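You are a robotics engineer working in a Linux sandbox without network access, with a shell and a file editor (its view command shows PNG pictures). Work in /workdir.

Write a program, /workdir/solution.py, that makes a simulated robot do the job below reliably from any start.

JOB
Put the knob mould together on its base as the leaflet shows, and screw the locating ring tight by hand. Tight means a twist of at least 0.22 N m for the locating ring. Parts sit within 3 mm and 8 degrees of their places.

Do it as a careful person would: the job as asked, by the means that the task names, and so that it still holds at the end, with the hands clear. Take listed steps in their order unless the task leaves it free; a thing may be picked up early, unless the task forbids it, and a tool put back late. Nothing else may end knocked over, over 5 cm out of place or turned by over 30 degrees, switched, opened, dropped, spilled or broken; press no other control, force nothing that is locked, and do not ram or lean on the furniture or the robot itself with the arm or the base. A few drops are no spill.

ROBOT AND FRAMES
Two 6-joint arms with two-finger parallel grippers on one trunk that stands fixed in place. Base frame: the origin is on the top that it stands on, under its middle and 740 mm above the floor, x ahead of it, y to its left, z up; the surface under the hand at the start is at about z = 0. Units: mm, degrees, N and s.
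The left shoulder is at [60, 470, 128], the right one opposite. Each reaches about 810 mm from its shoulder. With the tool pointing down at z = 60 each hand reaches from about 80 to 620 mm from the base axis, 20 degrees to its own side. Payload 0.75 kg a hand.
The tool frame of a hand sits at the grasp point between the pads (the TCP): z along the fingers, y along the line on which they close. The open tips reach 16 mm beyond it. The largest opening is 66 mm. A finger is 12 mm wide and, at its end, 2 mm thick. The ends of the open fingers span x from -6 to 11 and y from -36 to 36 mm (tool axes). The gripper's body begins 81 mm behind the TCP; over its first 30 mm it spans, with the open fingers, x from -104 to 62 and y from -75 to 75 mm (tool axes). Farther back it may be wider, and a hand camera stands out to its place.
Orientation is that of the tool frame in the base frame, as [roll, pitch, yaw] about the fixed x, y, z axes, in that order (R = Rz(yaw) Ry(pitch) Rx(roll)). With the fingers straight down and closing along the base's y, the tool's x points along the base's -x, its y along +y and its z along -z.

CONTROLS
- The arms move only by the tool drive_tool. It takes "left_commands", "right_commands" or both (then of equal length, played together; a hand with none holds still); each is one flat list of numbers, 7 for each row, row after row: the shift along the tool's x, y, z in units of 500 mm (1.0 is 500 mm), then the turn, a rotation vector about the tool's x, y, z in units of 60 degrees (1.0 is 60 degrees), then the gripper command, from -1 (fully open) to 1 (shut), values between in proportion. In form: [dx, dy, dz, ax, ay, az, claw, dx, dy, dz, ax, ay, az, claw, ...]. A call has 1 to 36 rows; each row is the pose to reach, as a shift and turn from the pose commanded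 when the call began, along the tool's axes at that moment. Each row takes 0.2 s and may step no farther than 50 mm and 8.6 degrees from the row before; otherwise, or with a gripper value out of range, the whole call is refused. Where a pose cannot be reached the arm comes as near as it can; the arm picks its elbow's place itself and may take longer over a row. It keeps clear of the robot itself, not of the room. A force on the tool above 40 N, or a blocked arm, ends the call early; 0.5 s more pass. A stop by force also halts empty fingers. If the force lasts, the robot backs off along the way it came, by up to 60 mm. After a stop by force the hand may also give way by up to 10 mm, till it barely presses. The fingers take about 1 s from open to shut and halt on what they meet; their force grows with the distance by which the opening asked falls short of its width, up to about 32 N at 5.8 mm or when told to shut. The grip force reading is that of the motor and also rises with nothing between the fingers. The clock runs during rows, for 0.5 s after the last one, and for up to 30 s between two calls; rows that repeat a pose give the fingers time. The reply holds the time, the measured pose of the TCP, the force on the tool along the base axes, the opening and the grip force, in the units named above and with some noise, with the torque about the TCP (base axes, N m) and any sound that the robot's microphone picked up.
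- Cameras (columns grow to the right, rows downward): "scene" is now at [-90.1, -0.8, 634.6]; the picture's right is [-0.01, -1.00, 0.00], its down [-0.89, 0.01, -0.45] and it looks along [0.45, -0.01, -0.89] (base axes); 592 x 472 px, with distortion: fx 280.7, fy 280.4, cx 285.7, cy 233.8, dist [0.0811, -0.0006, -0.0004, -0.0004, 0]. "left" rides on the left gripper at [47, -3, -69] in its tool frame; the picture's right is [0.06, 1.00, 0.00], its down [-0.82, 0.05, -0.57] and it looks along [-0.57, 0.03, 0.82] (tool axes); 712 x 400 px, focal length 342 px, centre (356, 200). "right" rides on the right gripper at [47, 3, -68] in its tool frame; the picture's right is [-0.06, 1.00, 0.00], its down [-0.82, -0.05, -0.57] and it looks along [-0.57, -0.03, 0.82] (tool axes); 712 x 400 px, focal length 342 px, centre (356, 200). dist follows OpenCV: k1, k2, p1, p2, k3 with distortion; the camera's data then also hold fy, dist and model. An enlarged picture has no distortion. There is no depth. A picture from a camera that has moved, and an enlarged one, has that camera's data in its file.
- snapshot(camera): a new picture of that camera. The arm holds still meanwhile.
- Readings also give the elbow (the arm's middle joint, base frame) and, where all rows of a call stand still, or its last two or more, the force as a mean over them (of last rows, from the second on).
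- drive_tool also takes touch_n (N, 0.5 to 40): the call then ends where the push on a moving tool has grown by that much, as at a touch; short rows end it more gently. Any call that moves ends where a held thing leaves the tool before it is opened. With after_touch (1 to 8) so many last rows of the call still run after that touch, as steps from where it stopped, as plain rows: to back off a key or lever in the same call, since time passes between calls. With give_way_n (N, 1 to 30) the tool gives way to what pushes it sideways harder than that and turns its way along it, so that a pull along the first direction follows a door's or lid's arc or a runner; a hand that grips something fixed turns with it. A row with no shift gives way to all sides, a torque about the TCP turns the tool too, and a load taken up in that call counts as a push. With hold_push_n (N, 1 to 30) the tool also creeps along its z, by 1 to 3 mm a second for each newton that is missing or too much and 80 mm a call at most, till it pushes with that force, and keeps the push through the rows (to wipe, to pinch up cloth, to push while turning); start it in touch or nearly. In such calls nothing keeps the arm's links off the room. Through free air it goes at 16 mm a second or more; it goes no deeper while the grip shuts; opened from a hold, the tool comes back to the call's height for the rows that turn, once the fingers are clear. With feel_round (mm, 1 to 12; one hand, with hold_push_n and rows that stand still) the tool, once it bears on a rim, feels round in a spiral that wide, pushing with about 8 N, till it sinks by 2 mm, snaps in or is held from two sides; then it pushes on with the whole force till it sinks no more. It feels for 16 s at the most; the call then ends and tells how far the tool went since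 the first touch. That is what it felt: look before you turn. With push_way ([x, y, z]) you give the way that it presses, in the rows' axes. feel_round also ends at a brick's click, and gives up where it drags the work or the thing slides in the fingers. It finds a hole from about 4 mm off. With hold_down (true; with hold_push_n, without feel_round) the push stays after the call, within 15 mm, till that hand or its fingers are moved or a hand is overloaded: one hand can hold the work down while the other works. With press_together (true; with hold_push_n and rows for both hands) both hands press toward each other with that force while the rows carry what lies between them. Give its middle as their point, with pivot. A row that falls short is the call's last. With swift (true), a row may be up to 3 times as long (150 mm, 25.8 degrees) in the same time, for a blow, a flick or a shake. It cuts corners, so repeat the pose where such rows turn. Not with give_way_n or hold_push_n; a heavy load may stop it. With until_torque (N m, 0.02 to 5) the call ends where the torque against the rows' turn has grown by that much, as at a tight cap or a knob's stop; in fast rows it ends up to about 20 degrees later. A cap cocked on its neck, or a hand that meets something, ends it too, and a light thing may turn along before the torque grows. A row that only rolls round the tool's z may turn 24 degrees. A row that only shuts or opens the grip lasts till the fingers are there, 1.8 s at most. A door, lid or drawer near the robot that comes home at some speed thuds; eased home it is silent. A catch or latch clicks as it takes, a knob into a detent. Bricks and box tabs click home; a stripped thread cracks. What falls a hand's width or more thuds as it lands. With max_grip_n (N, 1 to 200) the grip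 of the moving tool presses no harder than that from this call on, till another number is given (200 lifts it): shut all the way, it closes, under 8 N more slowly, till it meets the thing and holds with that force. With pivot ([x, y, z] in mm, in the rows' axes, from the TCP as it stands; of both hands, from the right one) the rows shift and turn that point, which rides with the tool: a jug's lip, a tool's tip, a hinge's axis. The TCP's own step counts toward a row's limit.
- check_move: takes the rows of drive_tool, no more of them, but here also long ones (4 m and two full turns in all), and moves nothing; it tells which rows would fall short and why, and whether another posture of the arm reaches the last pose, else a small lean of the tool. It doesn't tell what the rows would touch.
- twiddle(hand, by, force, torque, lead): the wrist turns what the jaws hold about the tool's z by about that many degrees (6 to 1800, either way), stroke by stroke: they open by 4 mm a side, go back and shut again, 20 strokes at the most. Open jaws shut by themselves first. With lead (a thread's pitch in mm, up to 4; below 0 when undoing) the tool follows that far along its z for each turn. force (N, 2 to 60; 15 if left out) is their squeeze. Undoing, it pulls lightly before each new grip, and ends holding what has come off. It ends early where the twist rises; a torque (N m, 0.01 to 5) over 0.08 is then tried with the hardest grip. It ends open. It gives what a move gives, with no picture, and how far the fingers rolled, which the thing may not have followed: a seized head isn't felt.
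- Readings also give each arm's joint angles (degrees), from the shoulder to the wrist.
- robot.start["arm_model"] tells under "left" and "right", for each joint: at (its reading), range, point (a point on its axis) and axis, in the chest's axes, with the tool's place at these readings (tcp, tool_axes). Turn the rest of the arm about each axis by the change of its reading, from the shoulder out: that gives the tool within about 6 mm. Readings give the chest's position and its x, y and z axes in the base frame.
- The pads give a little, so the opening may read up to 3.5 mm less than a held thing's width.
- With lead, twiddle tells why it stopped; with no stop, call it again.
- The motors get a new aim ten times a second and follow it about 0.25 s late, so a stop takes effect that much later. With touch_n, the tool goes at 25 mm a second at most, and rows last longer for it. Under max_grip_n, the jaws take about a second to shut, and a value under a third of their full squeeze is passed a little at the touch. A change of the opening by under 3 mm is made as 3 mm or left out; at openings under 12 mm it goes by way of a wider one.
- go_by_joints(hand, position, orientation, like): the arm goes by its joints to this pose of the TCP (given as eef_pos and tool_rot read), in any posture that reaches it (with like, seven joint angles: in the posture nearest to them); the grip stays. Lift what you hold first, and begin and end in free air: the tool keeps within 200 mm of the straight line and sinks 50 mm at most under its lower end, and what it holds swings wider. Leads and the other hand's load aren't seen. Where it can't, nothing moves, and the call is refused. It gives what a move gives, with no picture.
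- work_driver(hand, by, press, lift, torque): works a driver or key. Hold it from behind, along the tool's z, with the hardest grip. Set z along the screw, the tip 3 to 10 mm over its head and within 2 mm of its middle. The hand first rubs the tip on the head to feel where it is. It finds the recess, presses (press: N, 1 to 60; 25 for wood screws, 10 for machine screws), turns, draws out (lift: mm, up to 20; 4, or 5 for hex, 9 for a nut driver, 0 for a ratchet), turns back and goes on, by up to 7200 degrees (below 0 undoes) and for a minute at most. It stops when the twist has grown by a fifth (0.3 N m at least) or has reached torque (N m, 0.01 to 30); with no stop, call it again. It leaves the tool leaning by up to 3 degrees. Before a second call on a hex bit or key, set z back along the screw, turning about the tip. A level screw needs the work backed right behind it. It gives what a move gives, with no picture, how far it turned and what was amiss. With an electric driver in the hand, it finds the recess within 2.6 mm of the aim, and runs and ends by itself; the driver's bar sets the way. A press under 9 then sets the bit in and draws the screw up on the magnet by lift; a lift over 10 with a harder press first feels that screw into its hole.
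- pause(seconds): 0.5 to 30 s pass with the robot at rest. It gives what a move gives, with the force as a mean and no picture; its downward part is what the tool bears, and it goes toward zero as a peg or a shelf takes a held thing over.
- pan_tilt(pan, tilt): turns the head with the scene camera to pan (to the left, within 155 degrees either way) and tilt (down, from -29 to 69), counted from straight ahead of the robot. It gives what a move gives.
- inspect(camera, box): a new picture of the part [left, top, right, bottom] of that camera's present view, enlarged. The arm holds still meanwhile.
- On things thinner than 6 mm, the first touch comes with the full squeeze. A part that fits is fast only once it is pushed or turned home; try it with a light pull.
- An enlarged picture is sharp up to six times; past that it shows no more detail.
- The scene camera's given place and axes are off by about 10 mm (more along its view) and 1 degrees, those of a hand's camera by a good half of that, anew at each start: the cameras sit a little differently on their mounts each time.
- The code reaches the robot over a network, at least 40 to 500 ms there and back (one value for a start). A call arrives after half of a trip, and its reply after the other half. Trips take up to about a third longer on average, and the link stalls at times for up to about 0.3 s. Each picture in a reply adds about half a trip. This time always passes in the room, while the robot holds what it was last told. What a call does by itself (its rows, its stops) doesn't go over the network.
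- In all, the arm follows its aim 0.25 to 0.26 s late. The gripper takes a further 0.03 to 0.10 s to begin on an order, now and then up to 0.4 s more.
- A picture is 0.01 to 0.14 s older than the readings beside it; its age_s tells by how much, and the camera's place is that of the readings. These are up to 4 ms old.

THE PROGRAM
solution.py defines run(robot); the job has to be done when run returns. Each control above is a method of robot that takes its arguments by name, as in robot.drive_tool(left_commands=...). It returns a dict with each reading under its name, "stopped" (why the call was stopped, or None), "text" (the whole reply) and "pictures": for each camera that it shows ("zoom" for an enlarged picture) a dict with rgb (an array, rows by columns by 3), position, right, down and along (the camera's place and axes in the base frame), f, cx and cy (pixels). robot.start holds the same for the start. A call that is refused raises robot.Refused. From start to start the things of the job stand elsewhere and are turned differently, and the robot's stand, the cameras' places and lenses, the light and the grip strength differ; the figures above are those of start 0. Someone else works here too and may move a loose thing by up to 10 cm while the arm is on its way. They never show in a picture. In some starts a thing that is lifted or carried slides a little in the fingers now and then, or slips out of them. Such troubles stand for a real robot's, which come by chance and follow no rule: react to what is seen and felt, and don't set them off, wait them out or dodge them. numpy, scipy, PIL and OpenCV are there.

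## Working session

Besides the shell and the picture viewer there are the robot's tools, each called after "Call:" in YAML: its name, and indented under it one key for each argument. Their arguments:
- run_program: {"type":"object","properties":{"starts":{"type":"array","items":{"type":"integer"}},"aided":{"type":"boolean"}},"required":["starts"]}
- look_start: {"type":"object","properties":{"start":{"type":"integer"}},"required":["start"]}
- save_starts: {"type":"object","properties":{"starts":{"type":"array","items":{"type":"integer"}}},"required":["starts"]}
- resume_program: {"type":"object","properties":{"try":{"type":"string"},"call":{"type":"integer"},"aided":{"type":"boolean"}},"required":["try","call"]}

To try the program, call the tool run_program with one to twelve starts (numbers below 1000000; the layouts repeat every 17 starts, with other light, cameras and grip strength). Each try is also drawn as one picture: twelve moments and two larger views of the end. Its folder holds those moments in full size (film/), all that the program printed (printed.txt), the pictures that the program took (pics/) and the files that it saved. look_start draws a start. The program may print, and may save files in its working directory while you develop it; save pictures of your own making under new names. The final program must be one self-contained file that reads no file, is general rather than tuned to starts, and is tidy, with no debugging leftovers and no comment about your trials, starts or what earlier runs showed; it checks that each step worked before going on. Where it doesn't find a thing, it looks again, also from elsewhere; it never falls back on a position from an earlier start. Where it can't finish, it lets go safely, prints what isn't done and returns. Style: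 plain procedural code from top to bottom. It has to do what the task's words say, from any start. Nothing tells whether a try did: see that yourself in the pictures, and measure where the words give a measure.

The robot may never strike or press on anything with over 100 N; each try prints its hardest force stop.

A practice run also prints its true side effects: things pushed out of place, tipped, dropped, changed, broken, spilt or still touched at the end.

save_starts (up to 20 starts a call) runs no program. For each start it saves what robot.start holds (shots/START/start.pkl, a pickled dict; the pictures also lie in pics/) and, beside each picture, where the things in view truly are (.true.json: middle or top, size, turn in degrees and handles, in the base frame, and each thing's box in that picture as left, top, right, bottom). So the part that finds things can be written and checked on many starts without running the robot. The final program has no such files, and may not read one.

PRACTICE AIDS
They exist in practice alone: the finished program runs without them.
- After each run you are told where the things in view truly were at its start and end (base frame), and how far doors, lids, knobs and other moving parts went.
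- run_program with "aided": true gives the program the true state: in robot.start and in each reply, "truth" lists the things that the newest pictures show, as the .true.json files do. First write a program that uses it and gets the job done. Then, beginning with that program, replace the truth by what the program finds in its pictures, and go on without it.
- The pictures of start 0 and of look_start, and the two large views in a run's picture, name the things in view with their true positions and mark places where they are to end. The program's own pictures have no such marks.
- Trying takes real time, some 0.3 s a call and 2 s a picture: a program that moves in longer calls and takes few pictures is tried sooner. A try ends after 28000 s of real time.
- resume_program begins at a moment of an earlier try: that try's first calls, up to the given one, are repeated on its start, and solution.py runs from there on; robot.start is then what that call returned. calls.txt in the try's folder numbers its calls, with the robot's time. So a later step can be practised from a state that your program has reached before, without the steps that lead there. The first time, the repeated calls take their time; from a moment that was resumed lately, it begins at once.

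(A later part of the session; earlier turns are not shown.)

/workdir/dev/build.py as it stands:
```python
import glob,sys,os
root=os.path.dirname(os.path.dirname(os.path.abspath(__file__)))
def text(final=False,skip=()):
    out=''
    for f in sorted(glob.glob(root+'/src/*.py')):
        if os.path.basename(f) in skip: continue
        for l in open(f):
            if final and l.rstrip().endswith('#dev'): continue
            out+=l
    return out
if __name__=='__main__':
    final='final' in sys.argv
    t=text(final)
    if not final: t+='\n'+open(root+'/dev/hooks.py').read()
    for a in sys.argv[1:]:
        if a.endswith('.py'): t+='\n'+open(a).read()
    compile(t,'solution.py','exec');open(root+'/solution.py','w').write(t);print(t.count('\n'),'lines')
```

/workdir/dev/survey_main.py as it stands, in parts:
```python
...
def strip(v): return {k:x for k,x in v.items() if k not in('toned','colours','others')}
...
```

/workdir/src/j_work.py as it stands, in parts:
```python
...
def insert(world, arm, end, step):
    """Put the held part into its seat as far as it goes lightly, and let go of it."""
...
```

```bash
cd /workdir && sed -n 301,560p src/j_work.py
```

```text
    arm['grip'] = invert(plan['grip'])
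    set_jaws(world, arm, 45)
    travel(world, arm, inverse(arm, shift(z=30) @ start @ plan['grip']))
    for height in (15, 6):
        view = snap(world, arm)
        arm['sway'] = aligned(view, fitted(world), thing)['camera'] @ invert(view['camera'])
        settle(world, arm, tool_for(arm, shift(z=height) @ start), FINGERTIP, 0.6)
    set_jaws(world, arm, 0)
    with contextlib.suppress(Trouble):  # a stop by force only ends the push
        lower(world, arm, seat)
        bear_down(world, arm, seat, (15, 22, 28, 32, 35, 38, 41))
        relax(world, arm)
    lift(world, arm, 30)
    set_jaws(world, arm, 45)


def push_home(world, thing, step):
    """Take a part again that is stuck on the way into its seat, and push it on."""
    seat = min(turnings(thing['kind'], step['seat']), key=lambda place: norm(place - thing['pose']))
    park_both(world)
    plan = best_plan(world, carry_plans(world, thing, thing['pose'], [seat]))
    if not plan:
        raise Trouble(f"the {thing['kind']} is stuck out of reach")
    take_hold(world, plan)
    arm = plan['arm']
    arm['sway'] = thing['pose'] @ invert(true_tool(arm) @ arm['grip'])
    lower(world, arm, seat)
    bear_down(world, arm, seat, (3, 6, 10, 14))
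    let_go(world, arm)


def confirm(world, thing, step, watcher=None):
    """See to it that a part that is at its seat sits home. Returns whether it does."""
    tight = thing['kind'] in PUSH_FITS
    thing.update(new_thing(thing['kind'], step['seat']), pose=thing['pose'])
    for attempt in range(4):
        thing['state'] = 'lost'
        height = height_in_seat(world, thing, step, None if attempt else watcher)
        if height is None:
            return False
        if height < (1.2 * min(attempt, 2) if tight else step['rest'] + 2.6):
            thing['pose'], thing['state'] = step['seat'] @ shift(z=min(height, step['rest']) * bool(step['rest'])), 'fitted'
            return True
        if attempt < 3:
            (press_home if tight else push_home)(world, thing, step)
    raise Trouble(f"the {thing['kind']} does not go home")


# ---------------------------------------------------------------- screwing the ring down

def grip_ring(world, arm, centre, roll, offset):
    """Shut the fingers on the ring from straight above, with its axis at that x of the tool."""
    q = inverse(arm, shift(*centre) @ tool_axes(0, 0))
    q[5] = roll
    roll_wrist(world, arm, roll - arm['q'][5])
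    settle(world, arm, forward(arm, q) @ shift(-offset), FINGERTIP, 0.6)
    set_jaws(world, arm, 0)
    if abs(arm['width'] - PARTS['locating ring']['hold'][0]) > 4.5:
        raise Trouble('the locating ring is not between the fingers')


def run_on(world, arm, centre):
    """One long stroke with a light push. Returns the twist that it takes, or None where the ring begins to bind."""
    grip_ring(world, arm, centre, -125 * DEG, 0)
    steer(world, arm, [pressing(arm, arm['q'], np.zeros(3), -2 * UP)], learn=False)
    try:
        roll_wrist(world, arm, 250 * DEG, until_torque=0.15)
    except Trouble:
        return None
    return arm['twist']


def nip_up(world, arm, centre, wanted):
    """A short stroke in small steps, with the ring in the middle of the pads. Returns the twist that it kept up."""
    grip_ring(world, arm, centre, 0, 3.5)
    twists, kept = [0.0], 0.0
    while len(twists) < 12 and kept < wanted:
        roll_wrist(world, arm, 2 * DEG)
        twists.append(arm['twist'])
        kept = max(kept, min(twists[-2:]))
    print('  NIP', wanted, twists, arm['width'])  #dev
    return kept


def screw_down(world, arm, centre, binds):
    """Turn the ring until it bears the twist asked for, with something to spare, on top of the wrist's own friction."""
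    frictions, spare = [0.08], 0.1
    for _ in range(16):
        wanted, twist = np.median(frictions) + TIGHT + spare, 0.0
        if binds:
            twist = nip_up(world, arm, centre, wanted)
            binds = twist > wanted / 2
            spare = max(0.04, spare - 0.02 * binds)
        else:
            friction = run_on(world, arm, centre)
            print('  RUN', friction, round(arm['read'][5] / DEG), round(arm['twist'], 2), round(arm['force']), arm['width'])  #dev
            binds = friction is None or friction > wanted / 2
            frictions += [] if binds else [friction]
        relax(world, arm)
        set_jaws(world, arm, 58)
        if twist >= wanted:
            return
    raise Trouble('the locating ring does not get tight')


def screw_tight(world, step):
    """Screw the ring down, first putting it back if it has come off. Returns whether it is down and tight."""
    kind = step['kind']
    if not of_kind(world, kind, 'fitted') and not advance(world, step):
        return False
    ring = of_kind(world, kind, 'fitted')[0]
    height, grips = ring['pose'][2, 3] - step['seat'][2, 3], [grip_pose(kind, 0, spin) @ shift(2.5) for spin in spins(kind)]
    park_both(world)
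    plan = best_plan(world, carry_plans(world, ring, ring['pose'], [step['seat']], [(0, ring['pose'], grips)]))
    if not plan:
        raise Trouble(f'the {kind} is out of reach')
    arm = plan['arm']
    reach_for(world, arm, ring, plan['grip'])
    checkpoint(world, 'screw')  #dev
    ring['state'] = 'lost'
    screw_down(world, arm, (ring['pose'] @ plan['grip'])[:3, 3] - height * UP, height < 1)
    lift(world, arm, 45)
    roll_wrist(world, arm, -arm['q'][5])
    height = height_in_seat(world, ring, step)
    if height is not None:
        ring['state'] = 'fitted'
    return height is not None and height < 2.2


# ---------------------------------------------------------------- the job

TIGHT = 0.22  # N m

# The leaflet's steps: the part, its seat on the base (y, z), and the heights over that seat at which it
# first meets anything and at which it is caught.
STEPS = [('ejector plate', 0, 14, 34, 16), ('ejector pin', 27, 16, 12, 6), ('ejector pin', -27, 16, 12, 6),
         ('spring', 27, 28, 48, 38), ('spring', -27, 28, 48, 38),
         ('guide pillar', 64, 26, 22, 14), ('guide pillar', -64, 26, 22, 14), ('core plate', 0, 48, 44, 22),
         ('core insert', 27, 56, 20, 12), ('core insert', -27, 56, 20, 12), ('cavity plate', 0, 66, 26, 7),
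         ('sprue bush', 0, 67.4, 19, 16.8), ('locating ring', 0, 86, 16, 9)]


def new_step(world, kind, y, z, entry, hold):
    """The ring rests on its thread until it is turned."""
    return {'kind': kind, 'seat': world['base']['pose'] @ shift(0, y, z), 'entry': entry, 'caught': hold,
            'rest': 5 * (kind == 'locating ring')}


def clear_hands(world, step):
    """Put back what a hand still holds, unless it is in its seat, and take both hands out of the way."""
    for arm in sorted(world['arms'].values(), key=lambda arm: (arm['held'] is not None, -true_tool(arm)[2, 3])):
        relax(world, arm)
        if arm['held'] and caught(arm, step):
            let_go(world, arm)
        elif arm['held']:
            lift(world, arm, 45)
            see_grip(world, arm)
            put_back(world, arm)
        elif arm['claw'] > 0.95:
            set_jaws(world, arm, min(66, arm['width'] + 20))
        if true_tool(arm)[2, 3] < 160:
            slide(world, arm, drawn_back(true_tool(arm), 40), 8.0)
        with contextlib.suppress(Trouble):  # the other hand may still be in its way
            park(world, arm)
    park_both(world)


def advance(world, step):
    """Do the next thing that a step needs. Returns whether the step is done."""
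    kind, seat = step['kind'], step['seat']
    for thing in of_kind(world, kind, 'lost') + of_kind(world, kind, 'loose'):
        if norm((thing['pose'] - seat)[:2, 3]) < 25 and confirm(world, thing, step):
            return True
        if thing['state'] == 'lost':
            find_again(world, thing)
    if not of_kind(world, kind, 'loose'):
        find_missing(world, kind)
    park_both(world)
    things = of_kind(world, kind, 'loose')
    things = [thing for thing in things if thing['fallen'] or norm((thing['pose'] - seat)[:2, 3]) < 80][:1] or things
    direct = best_plan(world, [plan for thing in things for plan in seat_plans(world, thing, thing['pose'], seat)])
    bar = direct['cost'] if direct else math.inf
    if bar > (12 if kind in RODS and not things[0]['fallen'] else 4):
        relay = best_plan(world, [plan for thing in things for plan in relay_plans(world, thing, seat) if plan['cost'] < bar])
        pull = min(bar, relay['cost'] if relay else bar) > (20 if kind in ROUND else 5) and drag_plan(world, things[0], seat)
        if pull:
            drag(world, pull)
            return False
        if relay:
            move_aside(world, relay)
            return False
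    if not direct:
        raise Trouble(f'no way to bring the {kind} to its seat')
    arm, thing = direct['arm'], direct['thing']
    pick_up(world, direct)
    insert(world, arm, direct['end'], step)
    return confirm(world, thing, step, other_arm(world, arm))


def recover(world, step):
    """Get both hands free and clear after a mishap. Returns whether they are."""
    for _ in range(3):
        try:
            clear_hands(world, step)
            return True
        except (Trouble, world['robot'].Refused) as trouble:
            print(f'Clearing the hands again: {trouble}.')
    return False


def do_step(world, row, work):
    """Keep at a step of the leaflet until it is done."""
    troubled = False
    for _ in range(14):
        try:
            if troubled:
                find_mould(world)
            troubled = False
            if work(world, new_step(world, *row)):
                return
        except (Trouble, world['robot'].Refused) as trouble:
            print(f'Trying again: {trouble}.')
            checkpoint(world, 'trouble')  #dev
            troubled = True
            if not recover(world, new_step(world, *row)):
                break
    raise Trouble(f'the {row[0]} could not be fitted')


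def stand_back(world):
    """Lower what is still held until it is borne, let go, and take the hands away."""
    for arm in world['arms'].values():
        with contextlib.suppress(Trouble, world['robot'].Refused):
            if arm['held']:
                lower(world, arm, shift(z=-held_pose(arm)[2, 3]) @ held_pose(arm))
        with contextlib.suppress(Trouble, world['robot'].Refused):
            if arm['held']:
                let_go(world, arm)
            park(world, arm)


def run(robot):
    world, to_do = None, [f'fit the {row[0]}' for row in STEPS] + ['screw the locating ring tight']
    try:
        world = wake(robot)
        survey(world)
        for row, work in [(row, advance) for row in STEPS] + [(STEPS[-1], screw_tight)]:
            do_step(world, row, work)
            to_do.pop(0)
        print('The mould is put together and its locating ring is tight.')
    except (Trouble, robot.Refused) as trouble:
        print(f"Giving up: {trouble}. Not done: {', '.join(to_do)}.")
    if world:
        stand_back(world)
```

```bash
cd /workdir && cat > dev/lint.py <<'EOF'
import ast,sys,builtins,re
sys.path.insert(0,'dev')
import build
t=build.text(True); tree=ast.parse(t)
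top=set()
for n in tree.body:
    if isinstance(n,(ast.FunctionDef,ast.ClassDef)): 
        if n.name in top: print('DUP',n.name)
        top.add(n.name)
    elif isinstance(n,ast.Assign):
        for x in ast.walk(n):
            if isinstance(x,ast.Name) and isinstance(x.ctx,ast.Store) and x.id.isupper(): top.add(x.id)
    elif isinstance(n,(ast.Import,ast.ImportFrom)):
        for a in n.names: top.add((a.asname or a.name))
loads={x.id for x in ast.walk(tree) if isinstance(x,ast.Name) and isinstance(x.ctx,ast.Load)}
print('unused top',sorted(top-loads))
for f in tree.body:
    if isinstance(f,ast.FunctionDef):
        st={x.id for x in ast.walk(f) if isinstance(x,ast.Name) and isinstance(x.ctx,ast.Store)}
        args={a.arg for g in ast.walk(f) if isinstance(g,(ast.FunctionDef,ast.Lambda)) for a in g.args.args+([g.args.kwarg] if g.args.kwarg else [])}
        inner={g.name for g in ast.walk(f) if isinstance(g,ast.FunctionDef)}|{h.name for h in ast.walk(f) if isinstance(h,ast.ExceptHandler) and h.name}
        ld={x.id for x in ast.walk(f) if isinstance(x,ast.Name) and isinstance(x.ctx,ast.Load)}
        u=(st|args)-ld-{'_'}
        if u: print('unused in',f.name,u)
        und=ld-st-args-inner-top-set(dir(builtins))
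        if und: print('UNDEF in',f.name,und)
        sh=(st|args)&top
        if sh: print('shadows in',f.name,sh)
L=t.split('\n')
print(len(L),'lines; >120:',sum(len(l)>120 for l in L),'>130:',sum(len(l)>130 for l in L),'max',max(map(len,L)))
keys=re.findall(r"'([a-z ]+)'",t)
from collections import Counter
print('once:',[k for k,c in Counter(keys).items() if c==1])
for i,l in enumerate(L):
    if 'print(' in l or 'open(' in l or '#dev' in l: print(i,l.strip()[:110])
EOF
python dev/lint.py; cat dev/layouts.py | head -30; cat dev/hooks.py | head -70
```

```text
unused top ['run', 'spun']
shadows in hidden {'rays'}
shadows in search {'share'}
shadows in snap {'middle'}
unused in patches {'count'}
shadows in patches {'middle'}
2227 lines; >120: 44 >130: 9 max 141
once: ['down', 'along', 'position', 'point', 'chest position', 'tcp', 'zoom', ' errors and the base', 'the base is not to be seen', 's view and the watching hand', 'the locating ring is not between the fingers', 'the locating ring does not get tight', 'screw the locating ring tight']
1385 def out_in_the_open(world, point):
1401 and out_in_the_open(world, middle(fit['thing']))]
1430 if merit > 0.12 and out_in_the_open(world, point) and all(norm((point - other)[:2]) > 40 for other in places):
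2179 print(f'Clearing the hands again: {trouble}.')
2194 print(f'Trying again: {trouble}.')
2221 print('The mould is put together and its locating ring is tight.')
2223 print(f"Giving up: {trouble}. Not done: {', '.join(to_do)}.")
# true places seen in practice (None/missing = not reported)
L={
0:dict(base=(240,10),leaf=(553,-38,-98),ej=(193,216,9),core=(106,329,-161),cav=(382,236,-90),spring=[(385,-171),(245,-460)],insert=[(233,149),(323,-69)],bush=[(138,-226)],ring=[(384,-82)]),
1:dict(base=(290,110),leaf=(605,179,-93),core=(304,333,-87),cav=(408,360,-88),spring=[(296,-63)],insert=[(477,-143),(414,-351)],bush=[(375,220)],ring=[(121,-171)]),
2:dict(base=(190,60),leaf=(507,45,-96),ej=(29,249,-64),core=(170,291,87),cav=(311,178,76),spring=[(131,-86)],insert=[(430,-279),(188,-267)],bush=[(339,-132)],ring=[(128,-182)]),
3:dict(base=(290,60),leaf=(567,142,-98),core=(315,267,-57),cav=(393,70,93),spring=[(440,-149),(247,-243)],insert=[(153,-118),(262,-80)],bush=[(532,-237)],ring=[(247,-391)]),
4:dict(base=(290,10),leaf=(575,-24,-92),ej=(159,209,105),core=(429,166,-91),cav=(464,345,-134),spring=[(337,-409),(284,-302)],insert=[(194,6),(366,-65)],bush=[(418,-177)],ring=[(269,-247)]),
5:dict(base=(240,110),leaf=(544,13,-86),core=(232,324,-105),cav=(361,326,-110),spring=[(160,32),(356,-210)],insert=[(345,38),(234,-179)],bush=[],ring=[]),
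6:dict(base=(290,260),leaf=(605,255,-87),ej=(160,254,-53),core=(238,602,-19),cav=(474,580,84),spring=[(439,274),(219,59)],insert=[(319,-148),(291,130)],bush=[(466,-21)],ring=[(447,117)]),
7:dict(base=(240,10),leaf=(539,-9,-91),ej=(143,299,-75),core=(253,241,-94),cav=(429,341,160),spring=[(30,78),(328,-56)],insert=[(148,-247),(385,-413)],bush=[(244,-313)],ring=[(407,-336)]),
8:dict(base=(290,-40),leaf=(609,-81,-94),core=(343,243,-96),cav=(425,196,-90),spring=[(474,-36)],insert=[(191,67)],bush=[(297,-171)],ring=[(262,-245)]),
9:dict(base=(290,-40),leaf=(595,-32,-91),core=(255,270,89),cav=(482,292,-160),spring=[(509,-363),(262,-183)],insert=[(352,-482),(160,-38)],bush=[],ring=[(404,-292)]),
10:dict(base=(290,60),leaf=(551,-19,-90),core=(262,326,82),cav=(432,398,37),spring=[(206,-231),(230,-301)],insert=[(512,-275),(169,-158)],bush=[(250,-103)],ring=[(404,20)]),
11:dict(base=(240,10),leaf=(551,47,-92),core=(254,352,-91),cav=(362,188,-89),spring=[(362,-174)],insert=[(411,50),(148,-197)],bush=[(473,-205)],ring=[(329,-83)]),
12:dict(base=(290,160),leaf=(547,102,-81),ej=(197,346,22),core=(327,398,-92),cav=(458,481,-170),spring=[(282,-131)],insert=[(160,-195)],bush=[(370,36)],ring=[(470,-242)]),
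13:dict(base=(240,60),leaf=(565,3,-86),ej=(21,217,137),core=(197,325,-83),cav=(354,323,-97),spring=[(394,-3),(220,-345)],insert=[(341,39),(199,-251)],bush=[(112,-20)],ring=[(383,-165)]),
14:dict(base=(290,60),leaf=(534,73,-92),core=(315,304,40),cav=(523,367,-7),spring=[(465,-235)],insert=[(396,86),(141,-201)],bush=[],ring=[(107,-134)]),
15:dict(base=(240,110),leaf=(531,136,-100),core=(289,330,-68),cav=(479,407,177),spring=[(257,-283)],insert=[(340,130),(191,-290)],bush=[(205,-214)],ring=[]),
16:dict(base=(290,60),leaf=(585,49,-92),ej=(164,158,-113),core=(230,330,40),cav=(405,278,79),spring=[(320,-304)],insert=[(442,-200),(243,-196)],bush=[(227,-315)],ring=[(136,-93)]),
}
def overlay(view,camera,models,places,blockers=(),k=1,im=None):
    if im is None: im=cv2.resize(view['rgb'],None,fx=k,fy=k,interpolation=cv2.INTER_CUBIC)
    solids=list(blockers)+[s for m,p in zip(models,places) for s in placed(p,m['solids'])]
    for n,(m,p) in enumerate(zip(models,places)):
        pts,_=visible(view,camera,m,p,solids)
        for u,v in project(view,carry(invert(camera)@p,pts)):
            cv2.circle(im,(int(((u+.5)*k-.5)*16),int(((v+.5)*k-.5)*16)),10,[(255,0,255),(0,255,255),(255,255,0)][n%3],-1,cv2.LINE_AA,4)
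    return im

SHOWN=[0]
def show(views,cameras,models,places,label,fit):
    SHOWN[0]+=1
    ims=[overlay(v,c,models,places,v['blockers']) for v,c in zip(views,cameras)]
    cv2.putText(ims[0],f"{SHOWN[0]} {label} {fit['support'].round(2)}",(5,18),cv2.FONT_HERSHEY_SIMPLEX,0.55,(255,255,0),1,cv2.LINE_AA)
    cv2.imwrite(f'fit{SHOWN[0]:03d}.jpg',np.hstack(ims)[:,:,::-1],[1,88])
    if fit["support"][0]<0.7: print(f"  fit{SHOWN[0]:03d} {label} sup {fit['support'].round(2)} n {fit['borne'][:,0].astype(int)} x {fit['x'][:6].round(1)}")
LOG=[]
VERBOSE=0
def odd(reply):
    for l in reply['text'].split('\n'):
        if not l.startswith(('clock','left_','right_','chest','head pan','stops so far','left joints allow','right joints allow')): print('   >>',l[:260])
import pickle,time,os,resource,traceback,sys
STEP=[0];DUMPS=[0]
def checkpoint(world,tag):
    name=f"w_{STEP[0]:02d}_{tag}_{world['clock']:.0f}.pkl"
    pickle.dump((STEP[0],{k:v for k,v in world.items() if k!='robot'}),open(name,'wb'))
    if tag!='step': print('   checkpoint',name)
def dump(views,thing):
    DUMPS[0]+=1
    pickle.dump(([{k:x for k,x in v.items() if k not in('colours','table')} for v in views],thing),open(f'views{DUMPS[0]}.pkl','wb'))
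    if views: cv2.imwrite(f'views{DUMPS[0]}.jpg',np.hstack([v['rgb'] for v in views[:2]])[:,:,::-1]);print('   dumped',DUMPS[0],thing['pose'][:3,3])
```

```bash
cd /workdir && grep -n "spun" dev/*.py | cut -c1-80 | head -5; cat dev/ed.py; awk 'length>120 && !/#dev$/ {print FILENAME":"FNR": "$0}' src/*.py
```

```text
import re
def sub(f,a,b,n=1):
    p='/workdir/src/'+f;s=open(p).read()
    assert s.count(a)>=1,(f,a[:60]);assert n!=1 or s.count(a)==1,(f,'many',a[:60])
    open(p,'w').write(s.replace(a,b))
def func(f,name,new):
    p='/workdir/src/'+f;s=open(p).read()
    m=re.search(r'^def '+name+r'\(.*?(?=^\n\n\S|\Z)',s,re.S|re.M);assert m,name
    open(p,'w').write(s[:m.start()]+new.strip('\n')+'\n'+s[m.end():])
src/a_geom.py:120:         behind |= np.where(slope <= -1e-9, cross, 0).max(0, initial=0) < np.where(slope > -1e-9, cross, 1).min(0, initial=1)
src/d_models.py:56:     return dict(shape(rods=rods, rims=sorted(own) + list(rims)), radius=max(piece[0] for piece in pieces), length=pieces[-1][2])
src/d_models.py:64:         'count': 1, 'colour': (-0.45, -0.27, -0.45), 'spread': (0.16, 0.16, 0.55), 'top': (54, 94, 14), 'hold': (54, 3)},
src/d_models.py:84:         'count': 1, 'colour': (-0.43, -0.27, -0.45), 'spread': (0.16, 0.16, 0.55), 'top': (40, 40, 16), 'hold': (42, 4)},
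src/e_move.py:20:         last = min(step[3:], step[3:] * (1 - 2 * math.pi / max(norm(step[3:]), 1e-6)), key=lambda twist: norm(twist - last))
src/e_move.py:29:     size = max(np.linalg.norm(steps[:, :3], axis=1).max() / stride, np.linalg.norm(steps[:, 3:], axis=1).max() / (7.5 * DEG))
src/f_see.py:131:                                        flags=cv2.WARP_INVERSE_MAP | cv2.INTER_LINEAR) for layer in (image, table_in_sight(view)))
src/f_see.py:185:     pixels = project(view, carry(invert(camera), points[~hidden(placed(place, model['solids']), camera[:3, 3], points)]))
src/g_plan.py:54:         lifted = inverse(arm, shift(*place) @ from_vector(np.r_[0, 0, 0, np.cross(out, UP) * lean * DEG]) @ pose(tool[:3, :3]))
src/g_plan.py:69:         ways.append([raised(arm, start, height, inward), raised(arm, arm['home'], height), raised(arm, goal, height, inward), goal])
src/h_find.py:42:     pattern = [((0, 70, -210, 210), 0.5), ((-14, 0, -210, 210), -0.3), ((0, 40, 210, 240), -0.1), ((0, 40, -240, -210), -0.1)]
src/h_find.py:63:             viewpoint(arm, target, (azimuth + radial(arm, target)) / 2, (pitch / 2 + lean) * DEG, distance + 2 * lean, row + 60)
src/h_find.py:164:     fit = refine(views, models, layout, search(views, models, layout, x, [0, 2, 4, 6, 7, 8, 9, 10, 11]), (6, 4, 2.5, 1.5))
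src/h_find.py:240:         rods = [new_thing(kind, place) for kind in ('guide pillar', 'ejector pin') if len(of_kind(world, kind)) < PARTS[kind]['count']]
src/h_find.py:241:         if rods and all(norm((thing['pose'] - place)[:3, 3]) > 20 for thing in world['things'] if thing['kind'] in RODS):
src/h_lost.py:21:     return [(slant, yaw) for slant in FALLEN[kind][0] for yaw in range(0, spans.get(slant, 360), 10 if kind in RODS else 20)]
src/h_lost.py:39:         like = np.float32(cv2.morphologyEx(colours(view)[..., 2], cv2.MORPH_TOPHAT, np.ones((int(9 * scale) + 2,) * 2)) > 0.25)
src/h_lost.py:108:     rests = [rest for rest in likely_rests(world, views, kind, point, 40, 2) if rest[0] > (0.35 if kind in RODS else 0.2)]
src/h_lost.py:109:     places = [place for slant in {rest[1] for rest in rests} for place in [rest[2] for rest in rests if rest[1] == slant][:7]
src/h_lost.py:110:               if slant not in LEANING or clearance(placed(place, PARTS[kind]['model']['solids']), thing_solids(world)) < 5]
src/h_lost.py:115:             if all(norm(middle(fit['thing']) - middle(other)) > 8 for other in world['things'] if other['kind'] in ROUND)
src/h_lost.py:177:         forget(world, of_kind(world, 'rack') + [rod for rods in RODS for rod in of_kind(world, rods, 'loose') if not rod['fallen']])
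src/i_grip.py:18:     return invert(place) @ shift(*way / way[2] * max(0, lowest(model, place) + 1.5 * (model['radius'] > 4) - tips)) @ tool
src/i_grip.py:40:     return (q[3] / 60) ** 2 + (q[5] / 200) ** 2 + (max(0, 55 - q[2]) / 20) ** 2 + max(0, 1 - joint_room(q * DEG) / 0.2) ** 2
src/i_grip.py:77:                     choices.append(((pitch - first) ** 2 + (pitch - last) ** 2, level, [fallen_grip(kind, level, pitch, roll)]))
src/i_grip.py:88:             again = sum(name == arm['name'] and norm(way - (place @ grips[k])[:3, 2]) < 0.15 for name, way in thing['tried'])
src/i_grip.py:140:         standing, lying = ([resting(kind, spot[:3, 3], yaw * DEG, FALLEN[kind][1][k] * DEG) for yaw in range(0, 360, 20)] for k in (0, -1))
src/i_grip.py:144:             yield from ((onward + 0.5 + least_cost(carry_plans(world, thing, place, standing)), [place]) for place in lying)
src/i_grip.py:152:     return [dict(plan, cost=plan['cost'] + onward + 0.5) for onward, ends in stops if onward < (16 if thing['fallen'] else 8)
src/i_grip.py:160:                  [shift(0, along * PARTS[kind]['top'][1], abs(lean) / 3) @ turn(1, lean * DEG) @ grip_pose(kind, pitch * DEG, spin)])
src/i_grip.py:161:                 for along in (0.25, -0.25, 0.37, -0.37) for lean in (0, 7, -7) for pitch in range(-35, 50, 15) for spin in spins(kind)]
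src/i_grip.py:183:         if kind in ROUND or best_plan(world, [plan for plan in seat_plans(world, thing, way[-3] @ start, seat) if plan['cost'] < 3], 2):
src/i_grip.py:190:         plans = [plan for choice in choices for plan in carry_plans(world, thing, thing['pose'], [move @ choice[1]], [choice])]
src/j_work.py:12:     if not any(locate(world, snap(world, arm, middle(thing), extent(thing) + 6 * doubt), thing, doubt) for doubt in doubts):
src/j_work.py:179:     """Bring the other hand's camera to where it sees the held part over its seat, by choice from a side not yet tried."""
src/j_work.py:183:     points = carry(seat, [(x * math.cos(a), y * math.sin(a), height + z) for a in np.arange(8) * math.pi / 4 for z in (-2, 5)])
src/j_work.py:206:     views = [snap(world, arm), snap(world, other_arm(world, arm), carry(thing['pose'], (0, 0, 3)), max(110, extent(thing) * 0.9))]
src/j_work.py:278:         view['blockers'] = view['blockers'] + [solid for other in fitted(world) for solid in placed(other['pose'], other['model']['solids'])]
src/j_work.py:279:         fits = [fit_alone(view, dict(thing, pose=seat @ shift(z=z)), seat @ shift(z=z), spread) for z in range(0, step['entry'] + 3, 5)]
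src/j_work.py:294:     grips = [turn(2, spin) @ shift(z=thing['model']['length']) @ tool_axes(0, 0) @ shift(-4.5, 0, -16) for spin in spins(kind)]
src/j_work.py:342:             thing['pose'], thing['state'] = step['seat'] @ shift(z=min(height, step['rest']) * bool(step['rest'])), 'fitted'
src/j_work.py:412:     height, grips = ring['pose'][2, 3] - step['seat'][2, 3], [grip_pose(kind, 0, spin) @ shift(2.5) for spin in spins(kind)]
src/j_work.py:484:         relay = best_plan(world, [plan for thing in things for plan in relay_plans(world, thing, seat) if plan['cost'] < bar])
src/j_work.py:485:         pull = min(bar, relay['cost'] if relay else bar) > (20 if kind in ROUND else 5) and drag_plan(world, things[0], seat)
```

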